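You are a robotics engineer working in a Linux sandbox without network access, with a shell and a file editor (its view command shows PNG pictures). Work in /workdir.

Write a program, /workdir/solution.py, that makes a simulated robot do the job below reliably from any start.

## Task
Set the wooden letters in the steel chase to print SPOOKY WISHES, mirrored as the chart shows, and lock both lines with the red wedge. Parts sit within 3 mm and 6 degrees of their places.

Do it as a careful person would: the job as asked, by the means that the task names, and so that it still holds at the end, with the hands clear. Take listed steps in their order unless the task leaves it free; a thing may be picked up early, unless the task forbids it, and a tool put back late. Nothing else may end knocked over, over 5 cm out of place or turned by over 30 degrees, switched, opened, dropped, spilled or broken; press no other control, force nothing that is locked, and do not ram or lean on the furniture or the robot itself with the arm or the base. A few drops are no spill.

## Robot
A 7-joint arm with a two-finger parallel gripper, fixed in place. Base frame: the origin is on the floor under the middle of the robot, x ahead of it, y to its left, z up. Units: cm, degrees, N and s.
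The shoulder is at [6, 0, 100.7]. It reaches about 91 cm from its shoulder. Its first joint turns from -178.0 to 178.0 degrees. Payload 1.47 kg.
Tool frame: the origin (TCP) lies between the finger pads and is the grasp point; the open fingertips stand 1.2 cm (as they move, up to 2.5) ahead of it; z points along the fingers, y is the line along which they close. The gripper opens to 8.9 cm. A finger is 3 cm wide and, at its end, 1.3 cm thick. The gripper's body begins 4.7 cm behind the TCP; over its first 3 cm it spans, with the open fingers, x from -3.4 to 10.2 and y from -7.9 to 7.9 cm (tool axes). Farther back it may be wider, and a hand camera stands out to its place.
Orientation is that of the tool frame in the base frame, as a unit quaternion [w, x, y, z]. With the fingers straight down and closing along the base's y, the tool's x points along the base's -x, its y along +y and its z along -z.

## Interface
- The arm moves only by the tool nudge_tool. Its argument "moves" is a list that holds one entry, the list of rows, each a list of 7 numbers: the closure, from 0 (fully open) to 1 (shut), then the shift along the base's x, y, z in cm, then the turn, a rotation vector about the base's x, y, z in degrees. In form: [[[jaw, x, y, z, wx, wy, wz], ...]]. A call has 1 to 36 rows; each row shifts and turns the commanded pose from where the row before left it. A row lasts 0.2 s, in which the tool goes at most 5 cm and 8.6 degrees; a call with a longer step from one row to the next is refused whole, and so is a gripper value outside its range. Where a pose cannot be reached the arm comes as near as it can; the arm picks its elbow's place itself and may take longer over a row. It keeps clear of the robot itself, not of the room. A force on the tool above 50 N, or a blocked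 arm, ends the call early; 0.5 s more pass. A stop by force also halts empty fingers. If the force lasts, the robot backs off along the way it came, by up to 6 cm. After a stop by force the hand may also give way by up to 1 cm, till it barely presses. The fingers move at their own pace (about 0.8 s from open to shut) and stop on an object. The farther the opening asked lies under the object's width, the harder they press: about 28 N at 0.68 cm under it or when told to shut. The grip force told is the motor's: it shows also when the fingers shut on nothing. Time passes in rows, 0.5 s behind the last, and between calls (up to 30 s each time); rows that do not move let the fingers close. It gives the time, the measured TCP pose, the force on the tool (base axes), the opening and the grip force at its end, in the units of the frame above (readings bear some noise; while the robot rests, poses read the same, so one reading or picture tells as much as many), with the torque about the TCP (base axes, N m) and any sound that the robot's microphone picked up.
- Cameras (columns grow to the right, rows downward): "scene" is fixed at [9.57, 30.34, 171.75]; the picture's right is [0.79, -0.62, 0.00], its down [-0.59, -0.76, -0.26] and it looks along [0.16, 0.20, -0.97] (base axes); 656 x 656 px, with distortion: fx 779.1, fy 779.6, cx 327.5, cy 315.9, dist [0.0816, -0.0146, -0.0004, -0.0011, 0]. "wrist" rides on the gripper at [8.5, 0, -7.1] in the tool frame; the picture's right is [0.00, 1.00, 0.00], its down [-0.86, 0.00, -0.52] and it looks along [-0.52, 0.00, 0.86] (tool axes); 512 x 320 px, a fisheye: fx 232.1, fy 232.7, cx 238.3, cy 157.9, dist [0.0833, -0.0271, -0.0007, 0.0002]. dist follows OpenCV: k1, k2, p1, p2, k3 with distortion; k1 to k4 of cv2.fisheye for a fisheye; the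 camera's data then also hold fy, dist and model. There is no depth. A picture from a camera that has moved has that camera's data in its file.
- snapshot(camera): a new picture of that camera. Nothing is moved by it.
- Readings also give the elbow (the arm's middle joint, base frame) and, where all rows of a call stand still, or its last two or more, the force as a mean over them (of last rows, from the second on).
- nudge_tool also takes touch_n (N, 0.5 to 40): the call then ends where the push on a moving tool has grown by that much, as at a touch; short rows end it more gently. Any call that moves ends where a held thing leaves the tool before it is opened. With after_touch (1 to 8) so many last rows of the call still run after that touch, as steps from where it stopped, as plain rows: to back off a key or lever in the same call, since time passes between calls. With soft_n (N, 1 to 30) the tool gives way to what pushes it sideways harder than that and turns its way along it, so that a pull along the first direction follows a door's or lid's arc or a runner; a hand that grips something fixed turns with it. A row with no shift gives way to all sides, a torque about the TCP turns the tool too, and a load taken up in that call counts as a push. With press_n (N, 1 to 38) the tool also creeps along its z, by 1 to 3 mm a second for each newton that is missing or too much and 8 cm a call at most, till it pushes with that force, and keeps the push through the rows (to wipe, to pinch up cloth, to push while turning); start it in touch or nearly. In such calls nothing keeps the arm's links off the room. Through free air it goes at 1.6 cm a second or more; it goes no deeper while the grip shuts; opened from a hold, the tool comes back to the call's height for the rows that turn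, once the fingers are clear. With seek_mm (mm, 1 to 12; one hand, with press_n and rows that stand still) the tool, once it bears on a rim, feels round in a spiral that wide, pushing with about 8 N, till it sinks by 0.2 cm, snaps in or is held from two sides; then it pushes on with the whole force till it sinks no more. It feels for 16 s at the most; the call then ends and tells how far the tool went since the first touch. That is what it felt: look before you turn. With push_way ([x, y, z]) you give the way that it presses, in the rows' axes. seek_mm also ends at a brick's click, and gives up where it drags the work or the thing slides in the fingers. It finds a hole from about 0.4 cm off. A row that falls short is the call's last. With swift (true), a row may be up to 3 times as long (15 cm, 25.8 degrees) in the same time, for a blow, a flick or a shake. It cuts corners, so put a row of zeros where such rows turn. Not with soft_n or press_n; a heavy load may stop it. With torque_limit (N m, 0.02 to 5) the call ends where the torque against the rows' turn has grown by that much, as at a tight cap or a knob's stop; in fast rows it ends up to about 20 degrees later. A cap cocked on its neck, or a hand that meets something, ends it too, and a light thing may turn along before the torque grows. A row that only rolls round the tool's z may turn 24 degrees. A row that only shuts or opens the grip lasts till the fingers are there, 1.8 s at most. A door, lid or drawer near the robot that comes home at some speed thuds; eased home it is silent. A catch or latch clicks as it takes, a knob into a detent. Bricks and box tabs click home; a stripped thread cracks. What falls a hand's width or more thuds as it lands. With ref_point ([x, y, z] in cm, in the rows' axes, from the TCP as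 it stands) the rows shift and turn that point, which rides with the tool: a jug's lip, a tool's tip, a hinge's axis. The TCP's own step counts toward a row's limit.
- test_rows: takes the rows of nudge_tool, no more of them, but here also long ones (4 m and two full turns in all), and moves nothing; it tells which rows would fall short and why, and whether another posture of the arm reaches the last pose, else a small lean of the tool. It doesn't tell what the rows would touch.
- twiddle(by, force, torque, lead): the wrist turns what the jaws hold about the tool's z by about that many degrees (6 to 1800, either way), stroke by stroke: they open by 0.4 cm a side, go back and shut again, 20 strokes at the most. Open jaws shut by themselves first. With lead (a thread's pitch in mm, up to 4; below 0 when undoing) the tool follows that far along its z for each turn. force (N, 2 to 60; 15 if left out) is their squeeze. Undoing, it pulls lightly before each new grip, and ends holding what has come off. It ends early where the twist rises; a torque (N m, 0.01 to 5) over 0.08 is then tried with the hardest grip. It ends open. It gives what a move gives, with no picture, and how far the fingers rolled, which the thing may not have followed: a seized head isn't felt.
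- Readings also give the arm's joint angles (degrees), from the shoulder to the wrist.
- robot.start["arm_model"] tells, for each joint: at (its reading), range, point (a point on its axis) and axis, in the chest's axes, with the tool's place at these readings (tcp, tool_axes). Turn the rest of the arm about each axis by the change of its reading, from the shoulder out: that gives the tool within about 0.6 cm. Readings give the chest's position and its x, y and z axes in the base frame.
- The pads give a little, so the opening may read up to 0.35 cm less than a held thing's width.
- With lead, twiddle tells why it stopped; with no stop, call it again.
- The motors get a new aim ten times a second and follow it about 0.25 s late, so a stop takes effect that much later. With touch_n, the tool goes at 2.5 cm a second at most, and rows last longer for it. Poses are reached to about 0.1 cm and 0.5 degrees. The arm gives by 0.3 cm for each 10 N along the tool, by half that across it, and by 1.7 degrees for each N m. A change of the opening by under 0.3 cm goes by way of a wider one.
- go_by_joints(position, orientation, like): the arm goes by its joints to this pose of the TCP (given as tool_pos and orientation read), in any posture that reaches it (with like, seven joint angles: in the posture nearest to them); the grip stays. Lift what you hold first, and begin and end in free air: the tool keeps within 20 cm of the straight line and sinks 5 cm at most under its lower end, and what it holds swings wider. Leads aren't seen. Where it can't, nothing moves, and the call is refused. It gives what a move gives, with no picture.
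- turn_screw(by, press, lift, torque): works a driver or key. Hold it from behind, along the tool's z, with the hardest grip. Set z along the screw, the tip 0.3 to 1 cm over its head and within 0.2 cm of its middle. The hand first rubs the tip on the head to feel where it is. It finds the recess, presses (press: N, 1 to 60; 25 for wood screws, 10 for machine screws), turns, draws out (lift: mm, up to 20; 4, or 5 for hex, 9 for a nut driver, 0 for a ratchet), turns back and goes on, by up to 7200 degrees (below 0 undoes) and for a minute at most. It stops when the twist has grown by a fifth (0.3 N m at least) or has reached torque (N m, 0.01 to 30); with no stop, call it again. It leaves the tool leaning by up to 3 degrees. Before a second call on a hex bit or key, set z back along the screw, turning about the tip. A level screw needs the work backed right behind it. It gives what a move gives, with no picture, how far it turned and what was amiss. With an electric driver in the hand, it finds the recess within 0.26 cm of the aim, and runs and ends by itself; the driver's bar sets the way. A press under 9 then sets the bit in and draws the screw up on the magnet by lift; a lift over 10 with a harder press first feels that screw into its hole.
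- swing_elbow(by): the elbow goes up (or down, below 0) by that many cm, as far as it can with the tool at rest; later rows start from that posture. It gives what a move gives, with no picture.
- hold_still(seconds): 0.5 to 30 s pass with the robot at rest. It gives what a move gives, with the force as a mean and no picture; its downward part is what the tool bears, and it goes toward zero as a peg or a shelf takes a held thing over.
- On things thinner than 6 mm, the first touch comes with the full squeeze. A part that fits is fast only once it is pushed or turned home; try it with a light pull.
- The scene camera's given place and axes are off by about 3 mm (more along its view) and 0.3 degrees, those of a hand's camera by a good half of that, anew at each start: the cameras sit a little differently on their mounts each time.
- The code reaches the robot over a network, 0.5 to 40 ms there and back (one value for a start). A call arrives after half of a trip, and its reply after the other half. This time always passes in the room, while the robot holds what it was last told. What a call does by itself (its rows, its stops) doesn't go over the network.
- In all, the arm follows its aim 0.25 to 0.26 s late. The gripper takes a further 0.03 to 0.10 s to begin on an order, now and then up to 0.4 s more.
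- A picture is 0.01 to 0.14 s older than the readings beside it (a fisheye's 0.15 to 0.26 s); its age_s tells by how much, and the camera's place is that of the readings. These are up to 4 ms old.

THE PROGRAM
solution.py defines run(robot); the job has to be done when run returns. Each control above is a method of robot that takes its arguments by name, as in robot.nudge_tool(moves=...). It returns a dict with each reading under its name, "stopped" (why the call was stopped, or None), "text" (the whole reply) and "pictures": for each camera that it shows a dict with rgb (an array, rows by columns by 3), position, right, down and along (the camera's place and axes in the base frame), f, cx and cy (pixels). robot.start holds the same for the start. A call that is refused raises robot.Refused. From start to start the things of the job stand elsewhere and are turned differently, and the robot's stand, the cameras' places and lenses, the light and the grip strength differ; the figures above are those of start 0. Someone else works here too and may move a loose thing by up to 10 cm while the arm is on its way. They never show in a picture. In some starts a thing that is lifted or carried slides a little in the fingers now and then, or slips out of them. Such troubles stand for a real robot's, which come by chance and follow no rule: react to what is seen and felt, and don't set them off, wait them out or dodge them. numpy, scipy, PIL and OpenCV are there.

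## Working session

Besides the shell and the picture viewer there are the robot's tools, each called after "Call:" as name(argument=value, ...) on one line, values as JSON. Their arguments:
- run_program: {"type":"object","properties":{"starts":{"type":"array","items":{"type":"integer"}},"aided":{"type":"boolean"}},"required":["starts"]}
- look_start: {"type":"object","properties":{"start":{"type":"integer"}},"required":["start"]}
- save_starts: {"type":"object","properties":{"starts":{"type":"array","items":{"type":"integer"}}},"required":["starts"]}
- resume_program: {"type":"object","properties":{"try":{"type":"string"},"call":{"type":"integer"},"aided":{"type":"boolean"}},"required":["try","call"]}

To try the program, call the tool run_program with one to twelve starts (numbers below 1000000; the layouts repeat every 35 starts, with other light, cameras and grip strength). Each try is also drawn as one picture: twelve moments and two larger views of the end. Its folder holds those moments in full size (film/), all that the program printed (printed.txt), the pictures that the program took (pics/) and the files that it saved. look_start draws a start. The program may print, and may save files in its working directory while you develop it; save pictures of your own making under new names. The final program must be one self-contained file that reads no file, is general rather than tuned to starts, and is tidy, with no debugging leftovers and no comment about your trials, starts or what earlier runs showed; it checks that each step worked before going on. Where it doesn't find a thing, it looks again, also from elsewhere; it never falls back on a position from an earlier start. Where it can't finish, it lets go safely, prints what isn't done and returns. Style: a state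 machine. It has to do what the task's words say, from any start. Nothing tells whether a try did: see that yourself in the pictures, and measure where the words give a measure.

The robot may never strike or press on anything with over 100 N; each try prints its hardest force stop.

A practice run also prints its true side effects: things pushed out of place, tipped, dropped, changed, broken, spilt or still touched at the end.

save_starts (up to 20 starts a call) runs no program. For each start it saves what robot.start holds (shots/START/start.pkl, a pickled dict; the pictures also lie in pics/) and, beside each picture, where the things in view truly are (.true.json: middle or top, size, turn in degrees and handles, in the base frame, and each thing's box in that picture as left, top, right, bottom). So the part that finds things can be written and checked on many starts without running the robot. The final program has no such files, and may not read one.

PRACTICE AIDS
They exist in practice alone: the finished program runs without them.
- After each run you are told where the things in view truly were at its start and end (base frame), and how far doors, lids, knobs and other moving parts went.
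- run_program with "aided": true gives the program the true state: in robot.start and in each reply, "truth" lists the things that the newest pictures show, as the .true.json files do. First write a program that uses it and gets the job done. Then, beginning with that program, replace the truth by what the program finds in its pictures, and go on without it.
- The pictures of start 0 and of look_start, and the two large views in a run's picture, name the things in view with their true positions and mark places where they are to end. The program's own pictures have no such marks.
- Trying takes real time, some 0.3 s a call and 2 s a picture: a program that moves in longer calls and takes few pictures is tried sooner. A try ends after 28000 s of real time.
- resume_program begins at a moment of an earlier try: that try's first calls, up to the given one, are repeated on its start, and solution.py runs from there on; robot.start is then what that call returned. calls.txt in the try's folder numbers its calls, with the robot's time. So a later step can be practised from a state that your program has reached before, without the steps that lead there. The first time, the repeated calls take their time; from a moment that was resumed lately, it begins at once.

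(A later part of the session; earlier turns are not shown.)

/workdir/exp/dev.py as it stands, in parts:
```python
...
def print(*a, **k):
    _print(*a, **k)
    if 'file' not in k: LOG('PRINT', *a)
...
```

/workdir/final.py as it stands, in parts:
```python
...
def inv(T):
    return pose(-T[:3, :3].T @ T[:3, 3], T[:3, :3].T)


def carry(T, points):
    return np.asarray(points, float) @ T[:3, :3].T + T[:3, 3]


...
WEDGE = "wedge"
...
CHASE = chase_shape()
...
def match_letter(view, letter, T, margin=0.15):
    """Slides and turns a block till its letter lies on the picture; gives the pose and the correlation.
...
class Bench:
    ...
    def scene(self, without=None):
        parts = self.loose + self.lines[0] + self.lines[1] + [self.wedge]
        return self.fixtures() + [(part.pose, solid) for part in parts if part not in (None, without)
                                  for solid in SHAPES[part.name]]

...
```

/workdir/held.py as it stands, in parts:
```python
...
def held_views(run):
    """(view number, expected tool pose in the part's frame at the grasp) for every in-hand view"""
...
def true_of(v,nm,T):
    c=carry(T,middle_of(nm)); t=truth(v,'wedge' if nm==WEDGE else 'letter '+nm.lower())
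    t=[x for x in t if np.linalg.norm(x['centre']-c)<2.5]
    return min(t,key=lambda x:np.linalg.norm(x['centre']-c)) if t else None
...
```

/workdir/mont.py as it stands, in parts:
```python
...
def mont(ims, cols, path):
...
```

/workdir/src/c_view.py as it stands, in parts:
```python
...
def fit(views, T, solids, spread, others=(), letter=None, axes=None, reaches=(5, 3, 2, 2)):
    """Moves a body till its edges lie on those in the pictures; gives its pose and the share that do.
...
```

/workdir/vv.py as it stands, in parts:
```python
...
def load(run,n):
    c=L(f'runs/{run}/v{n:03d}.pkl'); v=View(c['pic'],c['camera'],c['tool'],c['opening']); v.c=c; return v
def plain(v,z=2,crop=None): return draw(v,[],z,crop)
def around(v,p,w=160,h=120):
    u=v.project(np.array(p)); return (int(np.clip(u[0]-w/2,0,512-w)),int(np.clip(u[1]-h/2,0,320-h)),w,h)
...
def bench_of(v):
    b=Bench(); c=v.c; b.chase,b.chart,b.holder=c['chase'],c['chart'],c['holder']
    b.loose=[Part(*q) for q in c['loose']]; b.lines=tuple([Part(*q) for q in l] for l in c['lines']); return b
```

```bash
cd /workdir && cat src/g_job.py; cat exp/dev.py; cat lg.sh; cat vv.py; cat tv.py; cat ed.py; ls runs; du -sh runs; df -h /workdir | tail -1
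```

```text
# ---------------------------------------------------------------- the job

# Places in the chase's frame to look at: the usual ones, then those for a part that is still missing.
STATIONS = ((17, 10), (33, 12), (34, -1), (18, -1))
FAR_STATIONS = ((0, 0), (-15, 0), (10, 17), (26, 18), (41, 16), (42, 2), (26, 4), (-24, 8))
MOST_STEPS, MOST_TROUBLES = 700, 30


class Job:
    """The state machine: each state does one step, checks it and returns the next state."""

    def __init__(self, robot):
        self.robot, self.arm, self.bench = robot, Arm(robot), Bench()
        self.planner = Planner(self.arm, self.bench)
        self.views, self.leads, self.plan = [], [], None
        self.holding, self.done = False, False
        self.tries, self.searches, self.pushes = 0, 0, 0

    def run(self):
        state, troubles = self.locate, 0
        for _ in range(MOST_STEPS):
            try:
                state = state()
            except (Trouble, self.robot.Refused) as trouble:
                print(f"{state.__name__}: {trouble}")
                troubles += 1
                state = self.recover if troubles < MOST_TROUBLES else None
            if state is None:
                break
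        self.retire()

    # ------------------------------------------------------------ shared steps

    def travel(self, goal):
        load = (self.plan.part, self.plan.grasp) if self.holding else ()
        self.arm.move(*self.planner.route(goal, *load))

    def look(self):
        view = self.arm.look()
        self.bench.absorb(view)
        self.views = self.views[-11:] + [view]
        return view

    def look_at(self, point, distance, unlike=None):
        """A new view of a point, or None if the hand can't get one."""
        viewpoint = self.planner.viewpoint(point, distance, unlike)
        if viewpoint is None:
            return None
        self.travel(viewpoint)
        return self.look()

    def still_holds(self):
        return abs(self.arm.opening - self.plan.grasp.width) < 0.4

    def identify(self, colour, spot):
        """Looks at an unknown thing from two sides and notes it if it is one of the missing parts."""
        first = self.look_at(spot, 22)
        spots = [other for other in self.bench.strays([first] if first else [], colour) if np.linalg.norm(other - spot) < 4]
        names = {name for name in self.bench.missing() if colour_of(name) == colour}
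        if not spots or not names:
            return
        views = [view for view in (first, self.look_at(spots[0], 20, first.eye)) if view]
        heights = (0, HOLDER_FLOOR) if self.bench.local(spot)[0] > 13 else (0, BED, RIM, BED + TYPE_HIGH)
        found = [(*find_loose(views, name, spots[0], self.bench.scene(), heights), name)
                 for name in names if name in self.bench.missing()]
        likeness, T, name = max(found, key=lambda result: result[0], default=(0, None, None))
        if likeness > 0.55:
            self.bench.loose.append(Part(name, T))

    # ------------------------------------------------------------ finding things

    def locate(self):
        """Finds the chase and the chart from high above."""
        picture = self.robot.snapshot(camera="scene")["pictures"]["scene"]
        mat = find_mat([View(picture, camera_of(picture))])
        bearings = [bearing_of((self.arm.tool if mat is None else mat)[:3, 3] - ARM_ROOT), 75, 40, 5, -30, -65]
        for count, bearing in enumerate(bearings):
            outlook = level(ARM_ROOT, bearing) @ down([40, 0, 6], 180, 28)
            (self.arm.move if count else self.arm.elbow_up)(outlook)
            views = [self.arm.look()]
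            mat = find_mat(views)
            chase = None if mat is None else find_chase(views, mat)
            for x, y in () if chase is None else ((-1, -5), (-9, -8), (7, -8)):
                self.arm.move(chase @ down([x, y, 25], 270, 25))
                views.append(self.arm.look())
                chart = find_chart(views[-1:], chase)
                if chart is not None and (closer := find_chase(views[-1:], chase)) is not None:
                    self.bench.chase, self.bench.chart = closer, chart
                    return self.survey
        print("the chase and its chart were not found")
        return None

    def survey(self):
        """Reads the letters on the mat and finds the wedge's holder."""
        for x, y in STATIONS:
            self.look_at(carry(self.bench.chase, [x, y, 1]), 27)
        self.bench.holder = find_holder(self.views, self.bench.chase, placed(self.bench.chart, CHART))
        return self.search

    def search(self):
        """Looks for missing parts: where one was lost, at unknown things, then all over the bench."""
        for point in self.leads:
            self.look_at(point, 24)
        self.leads, examined = [], []
        for station in (None, *FAR_STATIONS, *STATIONS):
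            if station and self.bench.missing():
                self.look_at(carry(self.bench.chase, [*station, 1]), 25)
            for colour in ("red", "wood"):
                for spot in self.bench.strays(self.views, colour):
                    sought = any(colour_of(name) == colour for name in self.bench.missing())
                    if sought and all(np.linalg.norm(spot - other) > 2.5 for other in examined):
                        examined.append(spot)
                        self.identify(colour, spot)
        self.searches = self.searches + 1 if self.bench.missing() else 0
        return self.choose

    # ------------------------------------------------------------ fetching a part

    def plan_for(self, part, line):
        """Straight into the chase if that can be done; else upright, or to a better place, on the mat."""
        wanted = (part.name, line) in self.bench.wanted()
        return (wanted and self.planner.into_chase(part, line)
                or tilt_of(part.pose) > 45 and self.planner.onto_mat(part, line, righting=True)
                or self.planner.onto_mat(part, line) or self.planner.onto_mat(part, line, by_corners=True))

    def choose(self):
        """Picks the next part and the way to move it."""
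        wanted = dict(self.bench.wanted())
        if not wanted:
            return self.inspect
        if self.bench.missing() and self.searches < 2:
            return self.search
        on_chase = [part for part in self.bench.loose if np.all(abs(self.bench.local(part.middle)[:2]) < (8.3, 5.1))]
        parts = on_chase or [part for part in self.bench.loose if part.name in wanted]
        parts.sort(key=lambda part: (wanted.get(part.name) or 0, np.linalg.norm(part.middle - self.arm.aim[:3, 3])))
        neighbours = [other for part in parts for other in self.bench.loose
                      if other is not part and np.linalg.norm(other.middle - part.middle) < 6]
        for part in parts + neighbours:
            self.plan = self.plan_for(part, wanted.get(part.name))
            if self.plan:
                self.tries = 0
                return self.approach
        print(f"no way was found to fetch {' or '.join(wanted)}")
        return None

    def confirm(self, view, part):
        """Whether a close view shows the part where it is thought to be; corrects its pose and name."""
        others = self.bench.scene(part)
        if part.name != WEDGE and part.upright:
            score, name, T = read_block(view, part.pose)
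            if score > 0.72:
                part.name, part.pose = name, T
            return score > 0.72
        part.pose = fit([view], part.pose, SHAPES[part.name], (0.3, 0.3, 0, 0, 0, 3), others, part.name)[0]
        return Sight([view], part.name, part.middle, others).likeness(part.pose) > 0.5

    def approach(self):
        """Goes over the part and makes sure, from close by, what it is and where."""
        part, name = self.plan.part, self.plan.part.name
        self.arm.grip(self.plan.opening)
        self.travel(raised(self.plan.pick, APPROACH))
        view = self.look()
        if part in self.bench.loose and not self.confirm(view, part):
            self.bench.loose.remove(part)
        if part not in self.bench.loose:
            self.leads.append(part.middle)
            raise Trouble(f"{name} is not where it was seen")
        self.plan = part.name == name and self.plan_for(part, self.plan.line)
        if not self.plan:
            return self.choose
        distance, angle = apart(self.arm.aim, raised(self.plan.pick, APPROACH))
        self.tries += 1
        return self.grasp if distance < 2.5 and angle < 25 or self.tries > 3 else self.approach

    def grasp(self):
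        plan = self.plan
        if abs(self.arm.opening - plan.opening) > 0.25:
            self.arm.grip(plan.opening)
        self.travel(raised(plan.pick, APPROACH))
        if self.arm.feel(plan.pick, 5, 0.35) > 0.3:
            raise Trouble(f"the fingers met something on the way down to {plan.part.name}")
        self.arm.grip(plan.grasp.width - 0.8)
        if not self.still_holds():
            raise Trouble(f"the fingers did not close on {plan.part.name}")
        self.holding, self.tries = True, 0
        self.arm.move(raised(self.arm.aim, APPROACH), step=1.0, rest=0)
        return self.bring

    def bring(self):
        self.travel(raised(self.plan.goal @ self.plan.grasp.tool, HOVER))
        if not self.still_holds():
            raise Trouble(f"{self.plan.part.name} has left the fingers")
        return self.align

    # ------------------------------------------------------------ setting it

    def refit_chase(self, view, extra=()):
        """Moves the chase, with what is set in it, to where this view shows it."""
        bench = self.bench
        others = [item for item in bench.scene(self.plan.part) if item[1] not in CHASE] + list(extra)
        T, share = fit([view], bench.chase, CHASE, (0.25, 0.25, 0, 0, 0, 0.3), others)
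        if share > 0.4:
            for part in bench.lines[0] + bench.lines[1]:
                part.pose = T @ inv(bench.chase) @ part.pose
            bench.chase = T

    def align(self):
        """Sees how the part sits in the fingers and where its place is, and aims anew."""
        plan, part, view = self.plan, self.plan.part, self.arm.look(empty=False)
        expected = view.tool @ inv(plan.grasp.tool)
        part.pose = find_held(view, part.name, expected, self.bench.scene(part))[1]
        plan.grasp = held = Grasp(inv(part.pose) @ view.tool, plan.grasp.width)
        if plan.final and self.tries < 3:
            self.refit_chase(view, placed(part.pose, SHAPES[part.name]))
            plan = self.planner.into_chase(part, plan.line, held)
        elif plan.final or not self.planner.choose(part, [(0, plan)], held=True):
            plan = None
        plan = plan or self.planner.onto_mat(part, self.plan.line, held)
        if plan is None:
            raise Trouble(f"no place was found for {part.name} as it is held")
        self.plan = plan
        distance, angle = apart(self.arm.aim, raised(plan.goal @ plan.grasp.tool, HOVER))
        if distance > 2.0 or angle > 12:
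            return self.bring
        return self.insert if plan.final else self.set_down

    def insert(self):
        """Lowers the part into the chase by feel, and slides a letter up to the one before it."""
        plan, arm, bench = self.plan, self.arm, self.bench
        seat = plan.goal @ plan.grasp.tool
        self.tries += 1
        arm.move(raised(seat, HOVER), step=0.6, rest=0)
        short = arm.feel(raised(seat, 0.1), 3)
        if 0.55 < short < RIM and plan.part.name != WEDGE:
            arm.seek()
            short = arm.tool[2, 3] - seat[2, 3] - 0.1
        if not self.still_holds():
            raise Trouble(f"{plan.part.name} has left the fingers")
        if plan.part.name == WEDGE and short < 0.8:
            return self.lock
        if short > 0.55:
            arm.move(raised(arm.aim, HOVER - short), step=0.6)
            return self.align
        if abs(plan.grasp.tool[1, 1]) > 0.7 or not bench.lines[plan.line]:
            front = bench.local((arm.tool @ inv(plan.grasp.tool))[:3, 3])[0] + WIDTHS[plan.part.name] / 2
            gap = bench.line_end(plan.line) + bench.slack(plan.line) - front
            arm.feel(pose(bench.chase[:3, 0] * (gap + 0.5)) @ arm.aim, 4, 0.12)
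        return self.release

    def lock(self):
        """Pushes the wedge home."""
        seat = self.plan.goal @ self.plan.grasp.tool
        if self.arm.feel(raised(self.arm.aim, seat[2, 3] - self.arm.aim[2, 3] - 0.9), 20, 0.1) > 1.2:
            self.arm.move(raised(self.arm.aim, HOVER), step=0.6)
            return self.align
        return self.release

    def set_down(self):
        rest = self.plan.goal @ self.plan.grasp.tool
        self.arm.move(raised(rest, HOVER), step=0.6, rest=0)
        if self.arm.feel(raised(rest, -0.1), 4) > 0.8:
            raise Trouble(f"{self.plan.part.name} met something on its way down")
        return self.release

    def release(self):
        plan, part = self.plan, self.plan.part
        shift = (self.arm.tool @ inv(plan.grasp.tool))[:3, 3] - plan.goal[:3, 3]
        along = self.bench.chase[:3, 0]
        part.pose = pose(along * (shift @ along) if plan.final else shift * [1, 1, 0]) @ plan.goal
        part.trust = 0.0
        self.arm.grip(plan.grasp.width + RELEASE)
        self.holding, self.pushes, self.views = False, 0, []
        self.arm.move(raised(self.arm.aim, APPROACH), step=0.8)
        return self.check if plan.final else self.choose

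    def seated(self, view, part, line):
        """The part's pose if this view shows it standing square in its line, or the wedge in its slot."""
        if part.name == WEDGE:
            T, share = fit([view], part.pose, SHAPES[WEDGE], (0.2, 0.2, 0.2, 0, 0, 2), self.bench.scene(part))
            distance, angle = apart(T, self.bench.chase @ WEDGE_PLACE)
            return T if share > 0.5 and distance < 0.4 and angle < 5 else None
        T, score = match_letter(view, part.name, part.pose, -0.05)
        square = abs(self.bench.local(T[:3, 3])[1] - LINES[line][0]) < 0.25 and apart(T, self.bench.chase)[1] < 8
        return T if score > 0.75 and square else None

    def check(self):
        """Makes sure that the part stands in the chase, and that its line has no gap."""
        bench, part, line = self.bench, self.plan.part, self.plan.line
        if part in bench.loose:
            bench.loose.remove(part)
            if line is None:
                bench.wedge = part
            else:
                bench.lines[line].append(part)
        view = self.arm.look()
        self.refit_chase(view, placed(part.pose, SHAPES[part.name]))
        T = self.seated(view, part, line)
        if T is None and (view := self.look_at(part.middle, 20)):
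            self.refit_chase(view, placed(part.pose, SHAPES[part.name]))
            T = self.seated(view, part, line)
        if T is None:
            bench.wedge = None
            bench.lines = tuple([other for other in parts if other is not part] for parts in bench.lines)
            raise Trouble(f"{part.name} does not stand in its place")
        if line is not None:
            part.pose = bench.chase @ pose([bench.local(T[:3, 3])[0], LINES[line][0], BED])
            if bench.slack(line) > 0.22 and self.pushes < 2:
                return self.close_gap
        return self.choose

    def close_gap(self):
        """Pushes a line together with the shut fingers."""
        part, along = self.plan.part, self.bench.chase[:3, 0]
        self.pushes += 1
        self.arm.grip(0)
        behind = self.planner.push(part)
        if behind is None:
            return self.choose
        self.travel(raised(behind, HOVER))
        if self.arm.feel(behind, 4, 0.35) < 0.3:
            slack = self.bench.slack(self.plan.line)
            short = self.arm.feel(pose(along * (slack + 1.3)) @ behind, 5, 0.15)
            part.pose = pose(along * np.clip(slack + 0.8 - short, 0, slack)) @ part.pose
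            self.arm.move(pose(-along * 0.3) @ self.arm.aim, rest=0)
        self.arm.move(raised(self.arm.aim, HOVER), step=0.8, rest=0)
        self.arm.grip(5.0)
        return self.check

    # ------------------------------------------------------------ ending

    def inspect(self):
        """Reads both lines and the wedge once more from above."""
        bench = self.bench
        self.arm.grip(WIDEST)
        wrong = [(part, line) for line in (0, 1) for part in bench.lines[line]] + [(bench.wedge, None)]
        eye = None
        for x in (0, -3, 3):
            view = wrong and self.look_at(carry(bench.chase, [x, 0, 2]), 22, eye)
            if view:
                self.refit_chase(view, placed(bench.wedge.pose, SHAPES[WEDGE]))
                wrong, eye = [(part, line) for part, line in wrong if self.seated(view, part, line) is None], view.eye
        self.done = not wrong
        if wrong:
            print("not seen in place:", *(part.name for part, _ in wrong))
        return None

    def recover(self):
        """After trouble: goes on with a part that is still held, or frees the hand and looks again."""
        if self.bench.chase is None:
            return self.locate
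        if self.plan:
            self.planner.failed.append(self.plan.pick)
        if self.holding and self.still_holds():
            self.arm.move(raised(self.arm.aim, 2), step=0.8)
            self.tries += 1
            return self.align
        if self.holding:
            self.holding, self.views = False, []
            self.bench.loose.remove(self.plan.part)
            self.leads.append(np.r_[self.arm.tool[:2, 3], BENCH_HEIGHT + 1])
        elif self.plan and self.arm.opening < self.plan.opening - 0.5:
            self.arm.grip(self.plan.opening)
        if self.arm.aim[2, 3] < BENCH_HEIGHT + 10:
            self.arm.move(raised(self.arm.aim, APPROACH), step=0.8)
        return self.choose

    def retire(self):
        """Puts down what is held, takes the hand clear and says what is left undone."""
        try:
            if self.holding:
                self.arm.feel(raised(self.arm.aim, BENCH_HEIGHT - self.arm.aim[2, 3]), 4, 0.3)
                self.arm.grip(self.arm.opening + RELEASE)
            self.arm.move(raised(self.arm.aim, max(0.0, BENCH_HEIGHT + 22 - self.arm.aim[2, 3])), step=2.0)
        except (Trouble, self.robot.Refused) as trouble:
            print(f"retire: {trouble}")
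        if self.done:
            print("SPOOKY WISHES is set and locked.")
        else:
            lines = " / ".join("".join(part.name for part in parts) or "-" for parts in self.bench.lines)
            print(f"Not finished. Set so far: {lines}; the wedge is {'in' if self.bench.wedge else 'not in'}.")


def run(robot):
    Job(robot).run()


# ================================================================ development wrapper
import pickle, time, traceback
np.set_printoptions(suppress=True, precision=2, linewidth=200)
_log = open('log.txt', 'w'); _J = None; _n = [0]; _t = [0.0]
def LOG(*a): print(*a, file=_log, flush=True)
def _uv(T):
    C = _J.bench.chase
    if C is None: return '%s yaw %.1f' % (T[:3, 3], yaw_of(T))
    return '%s yaw %.1f tilt %.0f' % (carry(inv(C), T[:3, 3]), wrap(yaw_of(T) - yaw_of(C)), tilt_of(T))
class Spy:
    def __init__(s, r): s.r = r; s.start = r.start; s.Refused = r.Refused; s.calls = 0; s.truth = None
    def __getattr__(s, name):
        def f(**k):
            out = getattr(s.r, name)(**k); s.calls += 1
            if name == 'snapshot': s.pic = out['pictures'][k['camera']]; s.truth = out.get('truth')
            elif name == 'test_rows':
                if 'would fall short' in out: LOG('    #%d test' % s.calls, str(out['would fall short'])[:140])
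            else:
                _t[0] = out['time']; w, *v = out['orientation']; T = pose(out['tool_pos'], Rotation.from_quat([*v, w]).as_matrix())
                C = _J.bench.chase; R = np.eye(3) if C is None else C[:3, :3]
                LOG('    #%d %.0fs' % (s.calls, out['time']), name if name != 'nudge_tool' else 'n%d' % len(k['moves'][0]), k.get('touch_n', ''), _uv(T), 'F', (np.array(out['ft_force']) @ R).round(0), 'op', out['opening'],
                    'J', np.round(out['joint angles']).astype(int)[[2, 5, 6]], (out['stopped'] or '')[:70], 'SHORT' * ('out of reach' in out['text']), *[v for k2, v in out.items() if 'sound' in k2])
            return out
        return f
def _wrap_state(name):
    f = getattr(Job, name)
    def g(self):
        p = self.plan; t0 = time.process_time()
        LOG('%s %s' % (name.upper(), p.part.name if p else ''))
        r = f(self); p = self.plan
        if name in ('choose', 'approach', 'align') and p: LOG('  plan', p.part.name, _uv(p.part.pose), '| G', p.grasp.tool[:3, 3], 'yaw %.1f tilt %.1f' % (yaw_of(p.grasp.tool), 180 - tilt_of(p.grasp.tool)), 'op %.1f' % p.opening, '| goal', _uv(p.goal), p.final, 'cpu %.1f' % (time.process_time() - t0))
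        if name in ('survey', 'search'): LOG('  loose', *['%s%s%.0f/%.2f' % (q.name, self.bench.local(q.middle)[:2].round(0), tilt_of(q.pose), q.trust) for q in self.bench.loose], 'missing', self.bench.missing())
        if name == 'locate' and self.bench.chase is not None: LOG('  chase', self.bench.chase[:3, 3], yaw_of(self.bench.chase), 'chart', _uv(self.bench.chart))
        if name == 'check' and p.line is not None: LOG('  slack %.2f' % self.bench.slack(p.line))
        return r
    g.__name__ = name; setattr(Job, name, g)
for _s in 'locate survey search choose approach grasp bring align insert lock set_down release check close_gap inspect recover retire'.split():
    _wrap_state(_s)
_look = Arm.look
def _look2(self, empty=True):
    assert _n[0] < 150, 'too many views'
    v = _look(self, empty); _n[0] += 1; b = _J.bench; P = lambda q: (q.name, q.pose, q.trust)
    pickle.dump(dict(pic=self.robot.pic, camera=v.camera, tool=v.tool, opening=self.opening, truth=self.robot.truth, chase=b.chase, chart=b.chart, holder=b.holder,
                     loose=[P(q) for q in b.loose], lines=[[P(q) for q in l] for l in b.lines], plan=_J.plan and (P(_J.plan.part), _J.plan.grasp.tool, _J.plan.goal, _J.plan.line)), open('v%03d.pkl' % _n[0], 'wb'))
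    LOG('    #%d view %d' % (self.robot.calls, _n[0]), np.median(self.mount_errors, 0) if _n[0] in (1, 12) and self.mount_errors else '')
    return v
Arm.look = _look2
def _spy(name, show):
    f = globals()[name]
    def g(*a, **k):
        r = f(*a, **k); LOG('     ', name, show(a, r)); return r
    globals()[name] = g
_spy('find_held', lambda a, r: '%.2f moved %s %s' % (r[0], (inv(a[2]) @ r[1])[:3, 3], turn_of(inv(a[2]) @ r[1])))
_spy('find_loose', lambda a, r: '%s %.2f %s' % (a[1], r[0], _uv(r[1])))
_spy('read_block', lambda a, r: '%.2f %s %s flip %.3f' % (r[0], r[1], _uv(r[2]), r[0] - match_letter(a[0], r[1], r[2] @ spin(Z * 180), 0)[1]))
_print = print
def print(*a, **k):
    _print(*a, **k)
    if 'file' not in k: LOG('PRINT', *a)
def run(robot):
    global _J
    global MOST_TROUBLES
    MOST_TROUBLES = 8
    _J = Job(Spy(robot))
    try: _J.run()
    except Exception: print(traceback.format_exc()[-900:])
    print('time %.0f calls %d views %d' % (_t[0], _J.robot.calls, _n[0]))
#!/bin/bash
# compact view of a log: states on one line, with notable lines kept
d=$(ls -td /workdir/runs/*$1* | head -1); echo $d
python - $d/log.txt <<'PY'
import sys,re
out='';last=None;call=''
for l in open(sys.argv[1]):
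    l=l.rstrip()
    m=re.match(r'\s+#(\d+) (\S+)',l)
    if m:
        call=m.group(1)
        if 'SHORT' in l or 'thud' in l or 'click' in l or 'above' in l or 'blocked' in l or 'left' in l or 'leave' in l: out+=' {'+l.strip()[:150]+'}'
        elif ' n1  ' in l and ('stopped' in l): out+='*'
        continue
    if l.startswith('PRINT'): out+=' <<#'+call+l[5:]+'>>'; continue
    if l.startswith('  slack'): out+='('+l.split()[1]+')'; continue
    if 'find_held' in l:
        q=[float(x) for x in re.findall(r'-?\d+\.\d*',l)]
        if q[0]<.68 or max(map(abs,q[1:4]))>.33 or max(map(abs,q[4:]))>.01: out+='[%.2f d%.1f,%.1f,%.1f r%.0f]'%(*q[:4],max(map(abs,q[4:])))
        continue
    if 'read_block' in l:
        w=l.split(); out+='['+w[1]+w[2]+(' f'+w[-1] if w[2]=='S' else '')+']'; continue
    if 'find_loose' in l: out+='['+' '.join(l.split()[1:3])+']'; continue
    if l.startswith('  plan'):
        if last=='APPROACH':
            m=re.search(r'G \[.*?\] yaw (\S+) tilt (\S+)',l); out+='%s%d%s'%('x' if abs(abs(float(m.group(1)))-90)<45 else '|',round(float(m.group(2))),'>mat' if 'False' in l else '')
        continue
    if l.startswith('  loose'): out+=' '+l[l.index('missing'):]; continue
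    if l.startswith(' '): continue
    w=l.split() or ['?']; last=w[0]
    if w[0]=='APPROACH': out+='\n#'+call+' '+(w+[''])[1]+' '
    elif w[0] not in('CHOOSE','BRING','RELEASE','GRASP'): out+=' '+w[0].lower()[:3]
o=out.replace(" ali ins"," i").replace(" che(","(").split("\n"); print(" ".join(x[:400] for x in o[:32]+o[32:][-3:]))
PY
from tv import *
def load(run,n):
    c=L(f'runs/{run}/v{n:03d}.pkl'); v=View(c['pic'],c['camera'],c['tool'],c['opening']); v.c=c; return v
def plain(v,z=2,crop=None): return draw(v,[],z,crop)
def around(v,p,w=160,h=120):
    u=v.project(np.array(p)); return (int(np.clip(u[0]-w/2,0,512-w)),int(np.clip(u[1]-h/2,0,320-h)),w,h)
def truth(v,name=''):
    C=v.c['chase']; t=v.c['truth']
    if t is None: return []
    if isinstance(t,dict): t=t.get('things',t)
    return [x for x in t if name in x['name']]
if __name__=='__main__':
    run=sys.argv[1]; z=float(sys.argv[2]); ns=[int(a) for a in sys.argv[3:]]
    ims=[]
    for n in ns:
        im=plain(load(run,n),z); cv2.putText(im,str(n),(5,20),0,.7,(0,255,255),2); ims.append(im)
    mont(ims,2 if len(ims)<=6 else 3,'m.png')
def bench_of(v):
    b=Bench(); c=v.c; b.chase,b.chart,b.holder=c['chase'],c['chart'],c['holder']
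    b.loose=[Part(*q) for q in c['loose']]; b.lines=tuple([Part(*q) for q in l] for l in c['lines']); return b
import pickle,json,time,glob,sys
for f in sorted(glob.glob('src/[a-g]_*.py')): exec(compile(open(f).read(),f,'exec'))
from mont import mont
L=lambda p:pickle.load(open(p,'rb'))
def toolof(c):
    q=c['orientation']; return pose(c['tool_pos'],Rotation.from_quat([*q[1:],q[0]]).as_matrix())
def mkview(f,fix=np.eye(4)):
    c=L(f); T=toolof(c); o=c['opening'] or 8.9
    v=View(c,T@fix@inv(T)@camera_of(c),placed(T,finger_shape(o)+link_shape(o))); v.tool=T; v.c=c; v.opening=o; return v
def draw(v,items,z=2,crop=None):
    im=cv2.resize(np.clip(255*(v.rgb[:,:,::-1]/255)**.75,0,255).astype(np.uint8),None,fx=z,fy=z,interpolation=cv2.INTER_CUBIC)
    for T,solids,letter,others in items:
        if T is None: continue
        p,n,m=visible_edges(v,T,solids,letter,others)
        for u in v.project(carry(T,p)): cv2.circle(im,(int((u[0]+.5)*z*16-8),int((u[1]+.5)*z*16-8)),14,(0,255,0),-1,cv2.LINE_AA,4)
    if crop: x,y,w,h=crop; im=im[int(y*z):int((y+h)*z),int(x*z):int((x+w)*z)]
    return im
NOM=pose([8.48,0,-7.05],np.column_stack([Y,[-np.cos(np.radians(31.1)),0,-np.sin(np.radians(31.1))],[-np.sin(np.radians(31.1)),0,np.cos(np.radians(31.1))]]))
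def mkview(f,fix=np.eye(4)):
    c=L(f); T=toolof(c); o=c['opening'] or 8.9
    T[:3,3]=(T[:3,3]+(camera_of(c)@inv(NOM))[:3,3])/2
    v=View(c,T@fix@NOM,T,o); v.c=c; v.opening=o; return v
np.set_printoptions(suppress=True,precision=2,linewidth=150)
def ff(v):
    h=v.hand; v.hand=placed(v.tool,link_shape(v.opening))
    T,share=fit([v],v.tool,finger_shape(v.opening),(.3,.3,.3,0,0,0),others=(),axes=v.tool,reaches=(7,5,3,2)); v.hand=h
    return inv(T)@v.tool,share
def sub(path, old, new, count=1):
    p='/workdir/src/'+path if '/' not in path else path
    s=open(p).read()
    assert s.count(old)>=1, (path, old[:60])
    assert count!=1 or s.count(old)==1, ('many',path, old[:60])
    open(p,'w').write(s.replace(old,new))
def between(path, start, end, new):
    p='/workdir/src/'+path
    s=open(p).read(); i=s.index(start); j=s.index(end,i+1) if end else len(s)
    open(p,'w').write(s[:i]+new+s[j:])
002_start1
004_start0
005_start0
006_start0
007_start0
008_start0
009_start0
010_start1
010_start15
010_start19
010_start20
010_start22
010_start25
010_start26
010_start29
010_start3
010_start32
010_start4
010_start5
011_start0
012_start0
013_start0
014_start0
015_start15
015_start20
015_start32
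015_start5
810M	runs
/dev/vda        252G  2.4G   79G   3% /
```

View /workdir/start0/pics/000_scene.png

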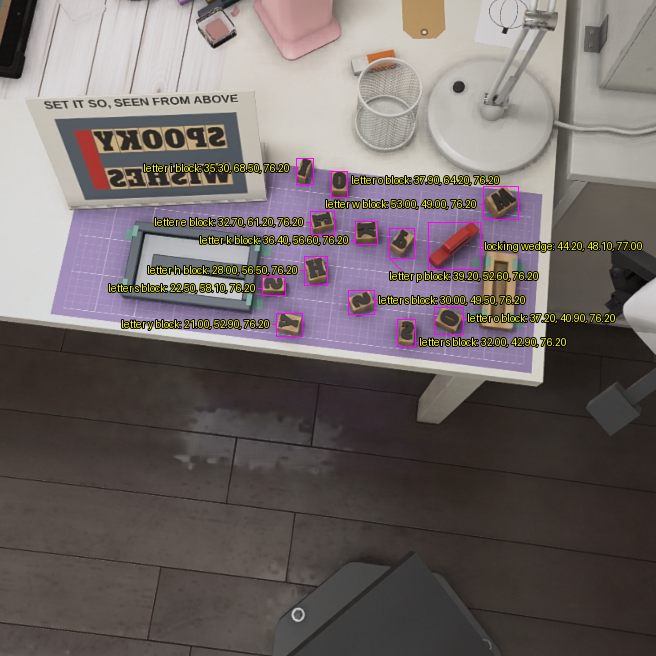

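```bash
cd /workdir && cat held.py t6.py; ls runs/015_start5 | head -20; ./lg.sh 015_start5; ./lg.sh 015_start32; cat exp/seek.py | head -40
```

```text
from vv import *
import re
def held_views(run):
    """(view number, expected tool pose in the part's frame at the grasp) for every in-hand view"""
    out=[]; lines=open(f'runs/{run}/log.txt').read().split('\n'); G=None; fresh=False
    for i,l in enumerate(lines):
        if l.startswith('GRASP'): fresh=True
        if l.startswith('ALIGN'):
            m=re.search(r'view (\d+)',lines[i+1])
            if m: out.append((int(m.group(1)),fresh)); fresh=False
    return out
def true_of(v,nm,T):
    c=carry(T,middle_of(nm)); t=truth(v,'wedge' if nm==WEDGE else 'letter '+nm.lower())
    t=[x for x in t if np.linalg.norm(x['centre']-c)<2.5]
    return min(t,key=lambda x:np.linalg.norm(x['centre']-c)) if t else None
if __name__=='__main__':
  for run in sys.argv[1:]:
    o=[]
    for n,fresh in held_views(run)[:22]:
        v=load(run,n); (nm,P,_),G,goal,line=v.c['plan']; T=v.tool@inv(G); x=true_of(v,nm,T)
        if x is None: o.append(f'{n}{nm[0]}?'); continue
        d=(x['centre']-carry(T,Z*(2 if nm==WEDGE else 1.15)))@v.tool[:3,:3]
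        big=abs(d).max()>.25 or abs(x['tilt']-tilt_of(T))>2.5
        o.append(f"{n}{nm[0]}{'' if fresh else '+'}"+(f"({d[0]:.1f},{d[2]:.1f} t{x['tilt']}/{tilt_of(T):.0f})" if big else ''))
    print(run,*o)
from held import *
rng=np.random.default_rng(0); R=[]
def err(v,T,T2):
    d=(carry(T2,Z)-carry(T,Z))@v.tool[:3,:3]; return d[0],d[2],turn_of(inv(v.tool)@T2@inv(T)@v.tool)[1]
for run in sys.argv[1:]:
    o=[]
    for n,fresh in [h for h in held_views(run) if h[1]][:14]:
        v=load(run,n); (nm,P,_),G,goal,line=v.c['plan']; T=v.tool@inv(G); b=bench_of(v); b.loose=[p for p in b.loose if not np.allclose(p.pose,P)]
        (s0,T0),(s1,T1)=find_held(v,nm,T,b.scene())
        pv=v.tool@pose(Z*1.8); Tp=pose(v.tool[:3,2]*-.3)@pv@spin(Y*rng.choice([-14,14]))@inv(pv)@T0
        (s2,T2),(s3,T3)=find_held(v,nm,Tp,b.scene())
        R.append([s0,s1-s0,*err(v,T0,T1),s2,s3-s2,*err(v,T0,T3),err(v,T,T0)[0]])
        if s1-s0>.1 or s0<.4: o.append('%d%s %.2f+%.2f %s'%(n,nm[0],s0,s1-s0,np.array(R[-1][2:5]).round(1)))
    print(run,*o)
R=np.array(R); print(np.percentile(R,[0,10,50,90,100],axis=0))
calls.txt
film
film.png
log.txt
printed.txt
solution.py
v001.pkl
v002.pkl
v003.pkl
v004.pkl
v005.pkl
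v006.pkl
v007.pkl
v008.pkl
v009.pkl
v010.pkl
v011.pkl
v012.pkl
v013.pkl
v014.pkl
/workdir/runs/015_start5
 loc sur missing ['wedge'] sea[wedge 0.89] missing [] #29 S [0.94S f0.007]|0 i(-0.04) #50 P [0.92P]|10 i(0.07) #71 O [0.94O]|30 i(0.07) #92 O [0.87O]|60 i(0.53) clo(-0.04) #127 K [0.95K]x0 i(1.33) clo(1.31) clo(0.16) #165 Y [0.97Y]x10 {#178 257s n30  [5.28 4.3  8.38] yaw -31.4 tilt 170 F [-1. -1. -0.] op 1.23 J [54 52 -2] stopped in row 16: the held thing left the tool; the commanded} <<#178 bring: the arm was stopped on its way>> rec #179 Y [0.76P] sea missing [] #188 Y [0.97Y]x10 i ali[0.76 d0.0,0.6,0.4 r26] ali[0.83 d0.0,0.1,-0.7 r7] set #218 Y [0.97Y]x0 i(1.59) clo(0.35) clo(0.15) #256 W [0.91W]|0 i(0.01) #277 I [0.95I]|10 i(-0.01) #298 S [0.94S f0.012]|0 i(0.09) #319 H [0.94H]|0 i(0.05) sea[wedge 0.93] missing [] #364 E [0.93E]|20 #369 E [0.93E]|20 i(0.11) #390 S [0.94S f0.001]|10 i(0.71) clo(-0.01) #422 wedge |30>mat ali set #441 wedge |0 i loc che ins <<#475 not seen in place: O>> ret <<#476 Not finished. Set so far: SPOOKY / WISHES; the wedge is in.>> <<#476 time 736 calls 476 views 73>>
/workdir/runs/015_start32
 loc sur missing ['wedge'] sea[wedge 0.84] missing [] #29 S [0.94S f0.010]|30 i*(0.11) #51 P [0.94P]|30 i(0.02) #72 O [0.87O]|0 i*(0.17) #94 O [0.89O]|10 i(0.67) clo(0.02) #126 K [0.89K]|0 i(0.03) #147 Y [0.96Y]|10 i(0.11) #170 W [0.92W]|0 i(0.22) clo(0.02) #202 I [0.88I]x0 ali[0.74 d-0.0,-0.3,-0.1 r9] ins*(1.24) clo(-0.04) #237 S [0.96S f0.007]|10 i(0.04) #260 H [0.93H]|0 i*(0.06) #282 E [0.91E]|0 i(-0.07) #303 S [0.95S f0.012]|60>mat ali set #322 S [0.93S f0.014]|0 i(-0.03) #343 wedge |0 ali ali ali ali[0.92 d-0.0,0.0,0.0 r2] ali[0.94 d0.0,-0.0,-0.3 r1] ali[0.88 d0.0,0.0,0.0 r1] ali ali ali ali ali ali ali ali[0.88 d-0.0,0.0,-0.0 r0] ali ali ali[0.95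 d0.0,-0.0,-0.3 r1] ali ali ali ali ali[0.89 d0.0,0.0,0.1 r1] ali ali ali ali ali ali ali ali[0.86 d-0.1,0.0,-0.3 r2] ali ali ali ali ali ali ali ali ali ali {#440 890s n30  [-5.88  0.09 10.28] yaw -73.6 tilt 176 F [-0. - #452 wedge |100>mat <<#462 grasp: the fingers did not close on wedge>> rec #464 wedge |120>mat <<#474 grasp: the fingers did not close on wedge>> rec #476 wedge |100>mat <<#486 grasp: the fingers did not close on wedge>> rec #489 wedge  <<#494 approach: wedge is not where it was seen>> rec sea[wedge 0.83] missing [] #507 wedge |100>mat <<#517 grasp: the fingers did not close on wedge>> rec #519 wedge |100>mat <<#529 grasp: the fingers did not close on wedge>> rec #531 wedge |120>mat <<#541 grasp: the fingers did not close on wedge>> ret <<#542 Not finished. Set so far: SPOOKY / WISHES; the wedge is not in.>> <<#542 time 1076 calls 542 views 104>>

def run(robot):
    global _J
    _J = J = Job(Spy(robot)); arm = J.arm
    C = J.bench.chase = np.array([[0.707599, 0.706614, -0.0, 15.842314], [-0.706614, 0.707599, -0.0, 66.731779], [0.0, 0.0, 1.0, 74.999999], [0.0, 0.0, 0.0, 1.0]])
    arm.jaw = 1 - 1.0 / 8.9
    for dv in (0.0, 0.2, -0.2, 0.33, -0.33):
        seat = C @ pose([5.7, 2.35 + dv, 0.5]) @ down([0, 0, 3.62], -90)
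        arm.move(raised(seat, 2.0), step=1)
        LOG('short', dv, arm.feel(raised(seat, 0.1), 3))
        if arm.tool[2, 3] - seat[2, 3] > 0.45:
            r = J.robot.nudge_tool(moves=[arm.rows([arm.aim])], press_n=8, seek_mm=4); arm.note(r); arm.aim = arm.tool
            LOG(r['text'][:500].replace('\n', ' | '))
        arm.move(raised(arm.aim, seat[2, 3] + 2.8 - arm.aim[2, 3]), step=0.6)
        arm.look(False); LOG([x for x in J.robot.truth if x['centre'][2] > 78 and 'letter' in x['name']])
```

```bash
cd /workdir && cat > t7.py <<'E'
from vv import *
run='015_start5'; ims=[]
for n in (71,72,73):
    v=load(run,n); b=bench_of(v); o=[]
    T,share=fit([v],b.chase,CHASE,(.25,.25,0,0,0,.3),[i for i in b.scene() if i[1] not in CHASE])
    for line in (0,1):
        for p in b.lines[line]:
            P,s=match_letter(v,p.name,T@inv(b.chase)@p.pose,-0.05); o.append('%s%.2f'%(p.name,s))
    print(n,*o); ims.append(plain(v,3,around(v,carry(b.chase,[0,0,2]),200,160)))
mont(ims,3,'m.png')
E
python t7.py
cat > t8.py <<'E'
from held import *
R=[]
for run in sys.argv[1:]:
    o=[]
    for n,fresh in [h for h in held_views(run) if h[1]][:14]:
        v=load(run,n); (nm,P,_),G,goal,line=v.c['plan']; T=v.tool@inv(G); x=true_of(v,nm,T)
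        if nm==WEDGE or x is None: continue
        side=np.cross(v.tool[:3,1],Z); d=x['centre']-carry(T,Z*1.15)
        T2,s=match_letter(v,nm,T,0); e=T2[:3,3]-T[:3,3]
        R.append([d@side,d[2],e@side,e@v.tool[:3,1],s]); o.append('%s %.2f,%.2f|%.2f %.2f'%(nm,d@side,d[2],e@side,s))
    print(run,'; '.join(o))
R=np.array(R); print(R.std(0),R.mean(0),(R[:,0]-R[:,2]).std()); print(x)
E
python t8.py 014_start0 015_start20 015_start5 015_start32
```

```text
71 S0.98 P0.98 O0.96 O0.00 K0.96 Y0.97 W0.98 I0.97 S0.96 H0.96 E0.95 S0.96
72 S0.93 P0.98 O0.96 O0.00 K0.97 Y0.93 W0.94 I0.91 S0.89 H0.92 E0.92 S0.87
73 S0.98 P0.98 O0.95 O0.00 K0.96 Y0.95 W0.98 I0.98 S0.98 H0.96 E0.94 S0.95
014_start0 S 0.15,0.10|0.26 0.85; P -0.00,-0.07|-0.10 0.77; O -0.00,-0.03|0.10 0.61; O 0.12,0.04|0.03 0.69; K -0.01,0.19|0.15 0.85; Y 0.16,0.08|0.17 0.88; W 0.11,-0.22|0.05 0.72; I 0.09,0.15|0.08 0.00; S 0.14,-0.05|-0.11 0.77; H 0.04,-0.13|-0.04 0.70; E -0.03,0.24|0.19 0.00; S -0.02,-0.05|-0.15 0.70
015_start20 S -0.05,-0.01|-0.18 0.77; P -0.21,-0.03|-0.32 0.76; O -0.12,-0.07|-0.17 0.69; O -0.17,-0.07|-0.19 0.68; K 0.11,-0.08|-0.09 0.00; Y 0.11,0.09|0.11 0.84; W -0.13,0.24|0.12 0.70; I 0.02,0.01|0.08 0.89; S 0.04,0.09|0.20 0.82; H 0.00,-0.09|0.00 0.70; E 0.00,-0.07|-0.15 0.67; S 0.06,0.11|0.14 0.67
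015_start5 S 0.18,-0.07|0.20 0.87; P 0.03,0.11|0.09 0.86; O 0.09,0.12|0.12 0.81; O -0.13,-0.11|-0.11 0.78; K -0.13,-0.04|0.09 0.73; Y 0.11,0.03|0.01 0.70; Y 0.07,-0.09|0.09 0.92; W -0.03,0.02|-0.02 0.80; I 0.21,0.09|0.15 0.74; S 0.01,-0.29|-0.23 0.68; H 0.14,0.10|0.11 0.74; E -0.04,0.10|0.02 0.82; S 0.06,0.04|-0.24 0.75
015_start32 S -0.06,0.01|-0.04 0.81; P 0.04,0.18|0.11 0.73; O 0.30,0.03|0.19 0.00; O -0.01,-0.01|0.09 0.67; K 0.24,-0.01|0.11 0.71; Y -0.01,-0.12|-0.40 0.76; W 0.08,0.05|0.03 0.80; I 0.04,0.04|-0.18 0.74; S 0.08,0.02|0.20 0.71; H 0.18,0.05|0.15 0.68; E 0.06,-0.01|-0.02 0.68; S 0.01,-0.12|0.02 0.85; S 0.20,-0.13|0.04 0.71
[0.1  0.11 0.15 0.04 0.22] [ 0.04  0.01  0.02 -0.01  0.7 ] 0.13270595626058618
{'name': 'locking wedge', 'centre': [63.3, 32.3, 80.3], 'size': [1.6, 7.4, 4.0], 'yaw': 90.0, 'tilt': 0, 'foot_top_z': [78.3, 82.3]}
```

View /workdir/m.png

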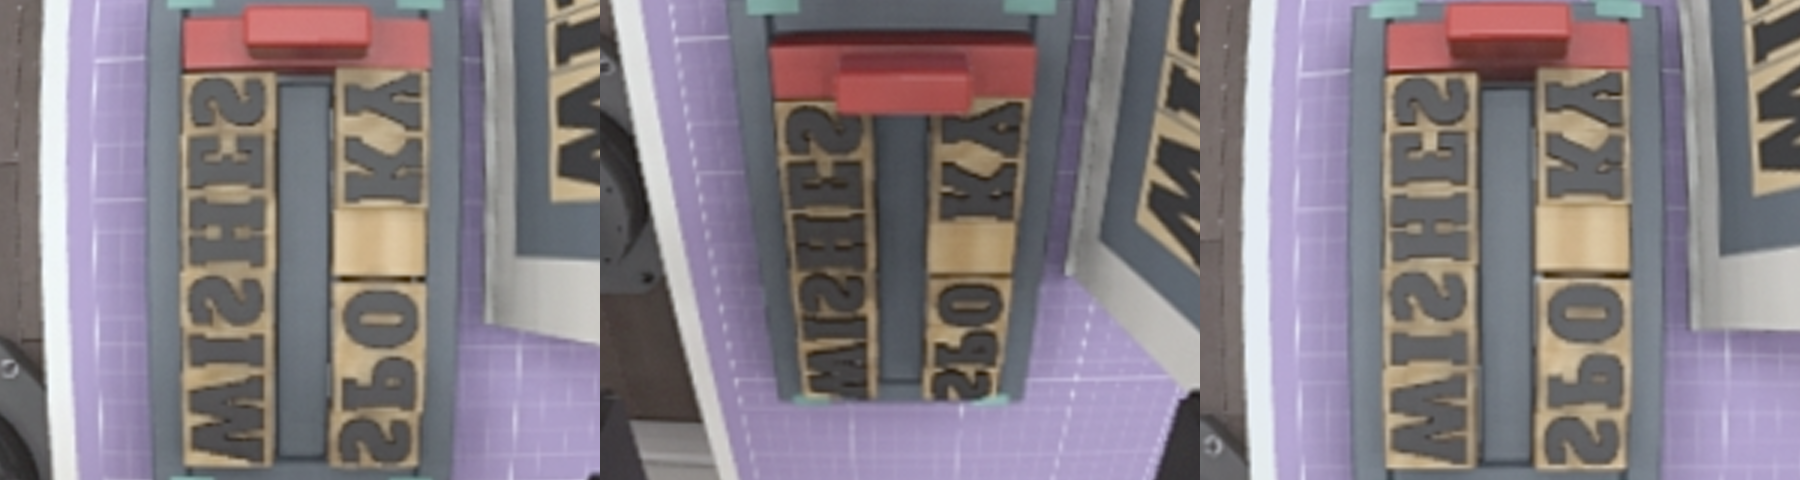

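```bash
cd /workdir && awk '/#92 /,/#166 /' runs/015_start5/log.txt | grep -v "^CHOOSE\|^BRING\|^GRASP" | cut -c1-170 | head -90
```

```text
    #92 view 17 
  slack 0.07
  plan O [38.71 13.   -0.  ] yaw -60.5 tilt 0 | G [0.74 0.   3.67] yaw -0.0 tilt 60.0 op 4.2 | goal [-0.37  2.35  0.5 ] yaw 0.0 tilt 0 True cpu 1.1
APPROACH O
    #94 144s n1  [2.45 2.42 7.7 ] yaw -0.1 tilt 150 F [ 1. -0. -0.] op 4.18 J [ 63  37 -41]  
    #96 148s n17  [38.95 12.32  6.68] yaw -59.8 tilt 120 F [ 1.  2. -0.] op 4.18 J [ 49 -25 -32]  
    #97 view 18 
      read_block 0.87 O [38.63 12.95 -0.  ] yaw -58.4 tilt 0 flip 0.002
  plan O [38.63 12.95 -0.  ] yaw -58.4 tilt 0 | G [0.74 0.   3.67] yaw -0.0 tilt 60.0 op 4.2 | goal [-0.37  2.35  0.5 ] yaw 0.0 tilt 0 True cpu 2.2
    #100 151s n4  [38.9  12.31  6.69] yaw -58.5 tilt 120 F [-0. -0. -0.] op 4.18 J [ 50 -23 -32]  
    #101 154s n9 5 [39.11 12.04  3.69] yaw -58.5 tilt 120 F [ 1. -0.  0.] op 4.18 J [ 47 -25 -34]  
    #102 155s n1  [39.12 12.04  3.71] yaw -58.3 tilt 120 F [-0. -2.  1.] op 2.81 J [ 47 -25 -34]  
    #103 157s n5  [39.08 12.26  6.73] yaw -58.5 tilt 120 F [-0.  0.  1.] op 2.81 J [ 50 -23 -32]  
    #105 161s n17  [0.33 2.29 7.07] yaw -0.1 tilt 120 F [-0.  1. -0.] op 2.81 J [ 74  22 -55]  
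ALIGN O
    #106 view 19 
      find_held 0.73 moved [-0.1  -0.    0.17] [-0.  0. -0.]
  plan O [-0.43  2.48  3.53] yaw -0.1 tilt 0 | G [0.83 0.   3.5 ] yaw 0.0 tilt 60.0 op 0.0 | goal [-0.72  2.35  0.5 ] yaw 0.0 tilt 0 True cpu 0.4
INSERT O
    #108 162s n2  [0.22 2.32 6.69] yaw -0.1 tilt 120 F [-0. -0. -0.] op 2.81 J [ 74  22 -55]  
    #109 165s n14 3 [0.16 2.22 4.22] yaw -0.1 tilt 120 F [ 2. -1.  2.] op 2.81 J [ 72  20 -57]  
    #110 167s n11 4 [0.46 2.3  4.14] yaw -0.1 tilt 120 F [ 0. -0.  1.] op 2.81 J [ 72  21 -57] stopped in row 5: the force on the tool changed by as much as was aske 
RELEASE O
    #111 168s n1  [0.47 2.22 4.3 ] yaw -0.1 tilt 120 F [ 0. -1.  3.] op 3.37 J [ 72  21 -58]  
    #112 170s n7  [0.43 2.38 7.15] yaw -0.1 tilt 120 F [-0. -1. -0.] op 3.37 J [ 74  22 -55]  
CHECK O
    #113 view 20 
  slack 0.53
CLOSE_GAP O
    #114 171s n1  [0.43 2.35 7.15] yaw -0.0 tilt 120 F [-0. -0.  0.] op 0.0 J [ 74  22 -55]  
    #117 178s n27  [-2.7   2.13  6.98] yaw 90.1 tilt 180 F [ 1.  0. -1.] op 0.0 J [  68   80 -115]  
    #118 180s n8 4 [-2.75  2.22  4.27] yaw 90.1 tilt 180 F [ 0.  0. -0.] op 0.0 J [  66   77 -114]  
    #119 182s n13 5 [-2.08  2.16  4.26] yaw 90.0 tilt 180 F [-2. -0. -0.] op 0.0 J [  66   76 -114] stopped in row 8: the force on the tool changed by as much as was aske
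    #120 183s n2  [-2.25  2.21  4.16] yaw 90.0 tilt 180 F [ 1. -0. -0.] op 0.0 J [  66   77 -114]  
    #121 184s n5  [-2.3   2.16  7.13] yaw 90.0 tilt 180 F [-1. -0. -0.] op 0.0 J [  67   79 -115]  
    #122 185s n1  [-2.33  2.17  7.18] yaw 90.0 tilt 180 F [ 0. -1. -1.] op 4.95 J [  67   79 -115]  
CHECK O
    #123 view 21 
    #126 190s n20  [ 4.89  2.28 11.83] yaw 0.3 tilt 158 F [ 1. -0.  1.] op 4.95 J [ 70  51 -36]  
    #127 view 22 
  slack -0.04
  plan K [32.61  8.93 -0.  ] yaw -72.4 tilt 0 | G [ 0.   -0.    3.62] yaw 90.0 tilt 0.0 op 3.7 | goal [-3.4   2.35  0.5 ] yaw 0.0 tilt 0 True cpu 0.8
APPROACH K
    #129 193s n1  [ 4.91  2.28 11.83] yaw 0.2 tilt 158 F [1. 1. 0.] op 3.69 J [ 70  51 -36]  
    #131 196s n14  [32.72  9.24  6.51] yaw 17.6 tilt 180 F [-0.  1.  1.] op 3.69 J [ 65  67 -69]  
    #132 view 23 
      read_block 0.95 K [32.52  8.98 -0.  ] yaw -72.5 tilt 0 flip 0.136
  plan K [32.52  8.98 -0.  ] yaw -72.5 tilt 0 | G [ 0.   -0.    3.62] yaw 90.0 tilt 0.0 op 3.7 | goal [-3.4   2.35  0.5 ] yaw 0.0 tilt 0 True cpu 1.3
    #135 199s n6  [32.72  9.18  6.67] yaw 17.6 tilt 180 F [ 0. -0.  0.] op 3.69 J [ 65  67 -69]  
    #136 202s n9 5 [32.63  8.82  3.6 ] yaw 17.6 tilt 180 F [-0. -0. -0.] op 3.69 J [ 62  64 -68]  
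    #137 203s n1  [32.65  8.93  3.68] yaw 17.6 tilt 180 F [-0. -1. -0.] op 2.24 J [ 62  64 -68]  
    #138 205s n5  [32.58  9.11  6.61] yaw 17.6 tilt 180 F [ 0. -0. -1.] op 2.24 J [ 65  67 -69]  
    #140 209s n17  [-3.43  2.43  7.17] yaw 89.7 tilt 180 F [-0. -1.  0.] op 2.24 J [  66   80 -115]  
ALIGN K
    #141 view 24 
      find_held 0.81 moved [-0.    0.03 -0.  ] [ 0. -0.  0.]
  plan K [-3.38  2.38  3.49] yaw -0.3 tilt 0 | G [ 0.   -0.03  3.62] yaw 90.0 tilt 0.0 op 0.0 | goal [-3.4   2.35  0.5 ] yaw 0.0 tilt 0 True cpu 0.4
INSERT K
    #143 210s n2  [-3.23  2.37  7.01] yaw 89.7 tilt 180 F [0. 0. 0.] op 2.24 J [  66   80 -116]  
    #144 213s n14 3 [-3.38  2.17  4.39] yaw 89.8 tilt 180 F [-0. -1. -0.] op 2.24 J [  66   78 -115]  
RELEASE K
    #145 214s n1  [-3.43  2.17  4.39] yaw 89.8 tilt 180 F [-2. -1. -0.] op 2.85 J [  66   78 -115]  
    #146 216s n7  [-3.35  2.27  7.4 ] yaw 89.7 tilt 180 F [-1. -0.  0.] op 2.85 J [  67   81 -116]  
CHECK K
    #147 view 25 
  slack 1.33
CLOSE_GAP K
    #148 218s n1  [-3.53  2.37  7.4 ] yaw 89.7 tilt 180 F [-0. -0.  0.] op 0.0 J [  67   81 -116]  
    #151 219s n6  [-5.8   2.37  7.11] yaw 89.7 tilt 180 F [ 0.  0. -1.] op 0.0 J [  66   82 -116]  
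    #152 222s n9 4 [-5.69  2.38  4.76] yaw 89.7 tilt 180 F [-1. -0. -0.] op 0.0 J [  64   80 -116] stopped in row 9: the force on the tool changed by as much as was aske 
    #153 223s n5  [-5.78  2.34  7.54] yaw 89.8 tilt 180 F [-0. -1. -0.] op 0.0 J [  65   82 -117]  
    #154 225s n1  [-5.77  2.34  7.53] yaw 89.7 tilt 180 F [0. 0. 0.] op 4.97 J [  65   82 -117]  
CHECK K
    #155 view 26 
  slack 1.31
CLOSE_GAP K
    #156 226s n1  [-5.74  2.32  7.53] yaw 89.7 tilt 180 F [-0. -0.  0.] op 0.0 J [  65   82 -117]  
    #159 228s n6  [-5.8   2.27  7.23] yaw 90.2 tilt 180 F [-0. -0. -1.] op 0.0 J [  65   81 -117]  
    #160 230s n9 4 [-5.63  2.3   4.14] yaw 90.2 tilt 180 F [ 2.  1. -1.] op 0.0 J [  63   78 -116]  
    #161 233s n18 5 [-4.5   2.23  4.26] yaw 90.3 tilt 180 F [-2.  0.  0.] op 0.0 J [  64   76 -116] stopped in row 13: the force on the tool changed by as much as was ask
    #162 234s n2  [-4.75  2.39  4.22] yaw 90.0 tilt 180 F [ 0. -1.  0.] op 0.0 J [  63   77 -116]  
    #163 236s n5  [-4.56  2.38  6.85] yaw 90.0 tilt 180 F [1. 0. 1.] op 0.0 J [  64   80 -116]  
    #164 237s n1  [-4.56  2.38  6.86] yaw 90.0 tilt 180 F [-0.  0.  0.] op 4.95 J [  64   80 -116]  
CHECK K
    #165 view 27 
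  slack 0.16
  plan Y [10.08  8.61  0.  ] yaw 156.6 tilt 0 | G [ 0.   -0.7   3.97] yaw -90.0 tilt 20.0 op 3.4 | goal [-5.72  2.35  0.5 ] yaw 0.0 tilt 0 True cpu 0.8
APPROACH Y
    #167 239s n1  [-4.54  2.41  6.86] yaw 89.8 tilt 180 F [ 1.  1. -0.] op 3.37 J [  64   80 -116]  
    #169 243s n17  [10.35  9.45  6.83] yaw 66.4 tilt 160 F [-0. -0.  1.] op 3.37 J [  61   96 -121]  
```

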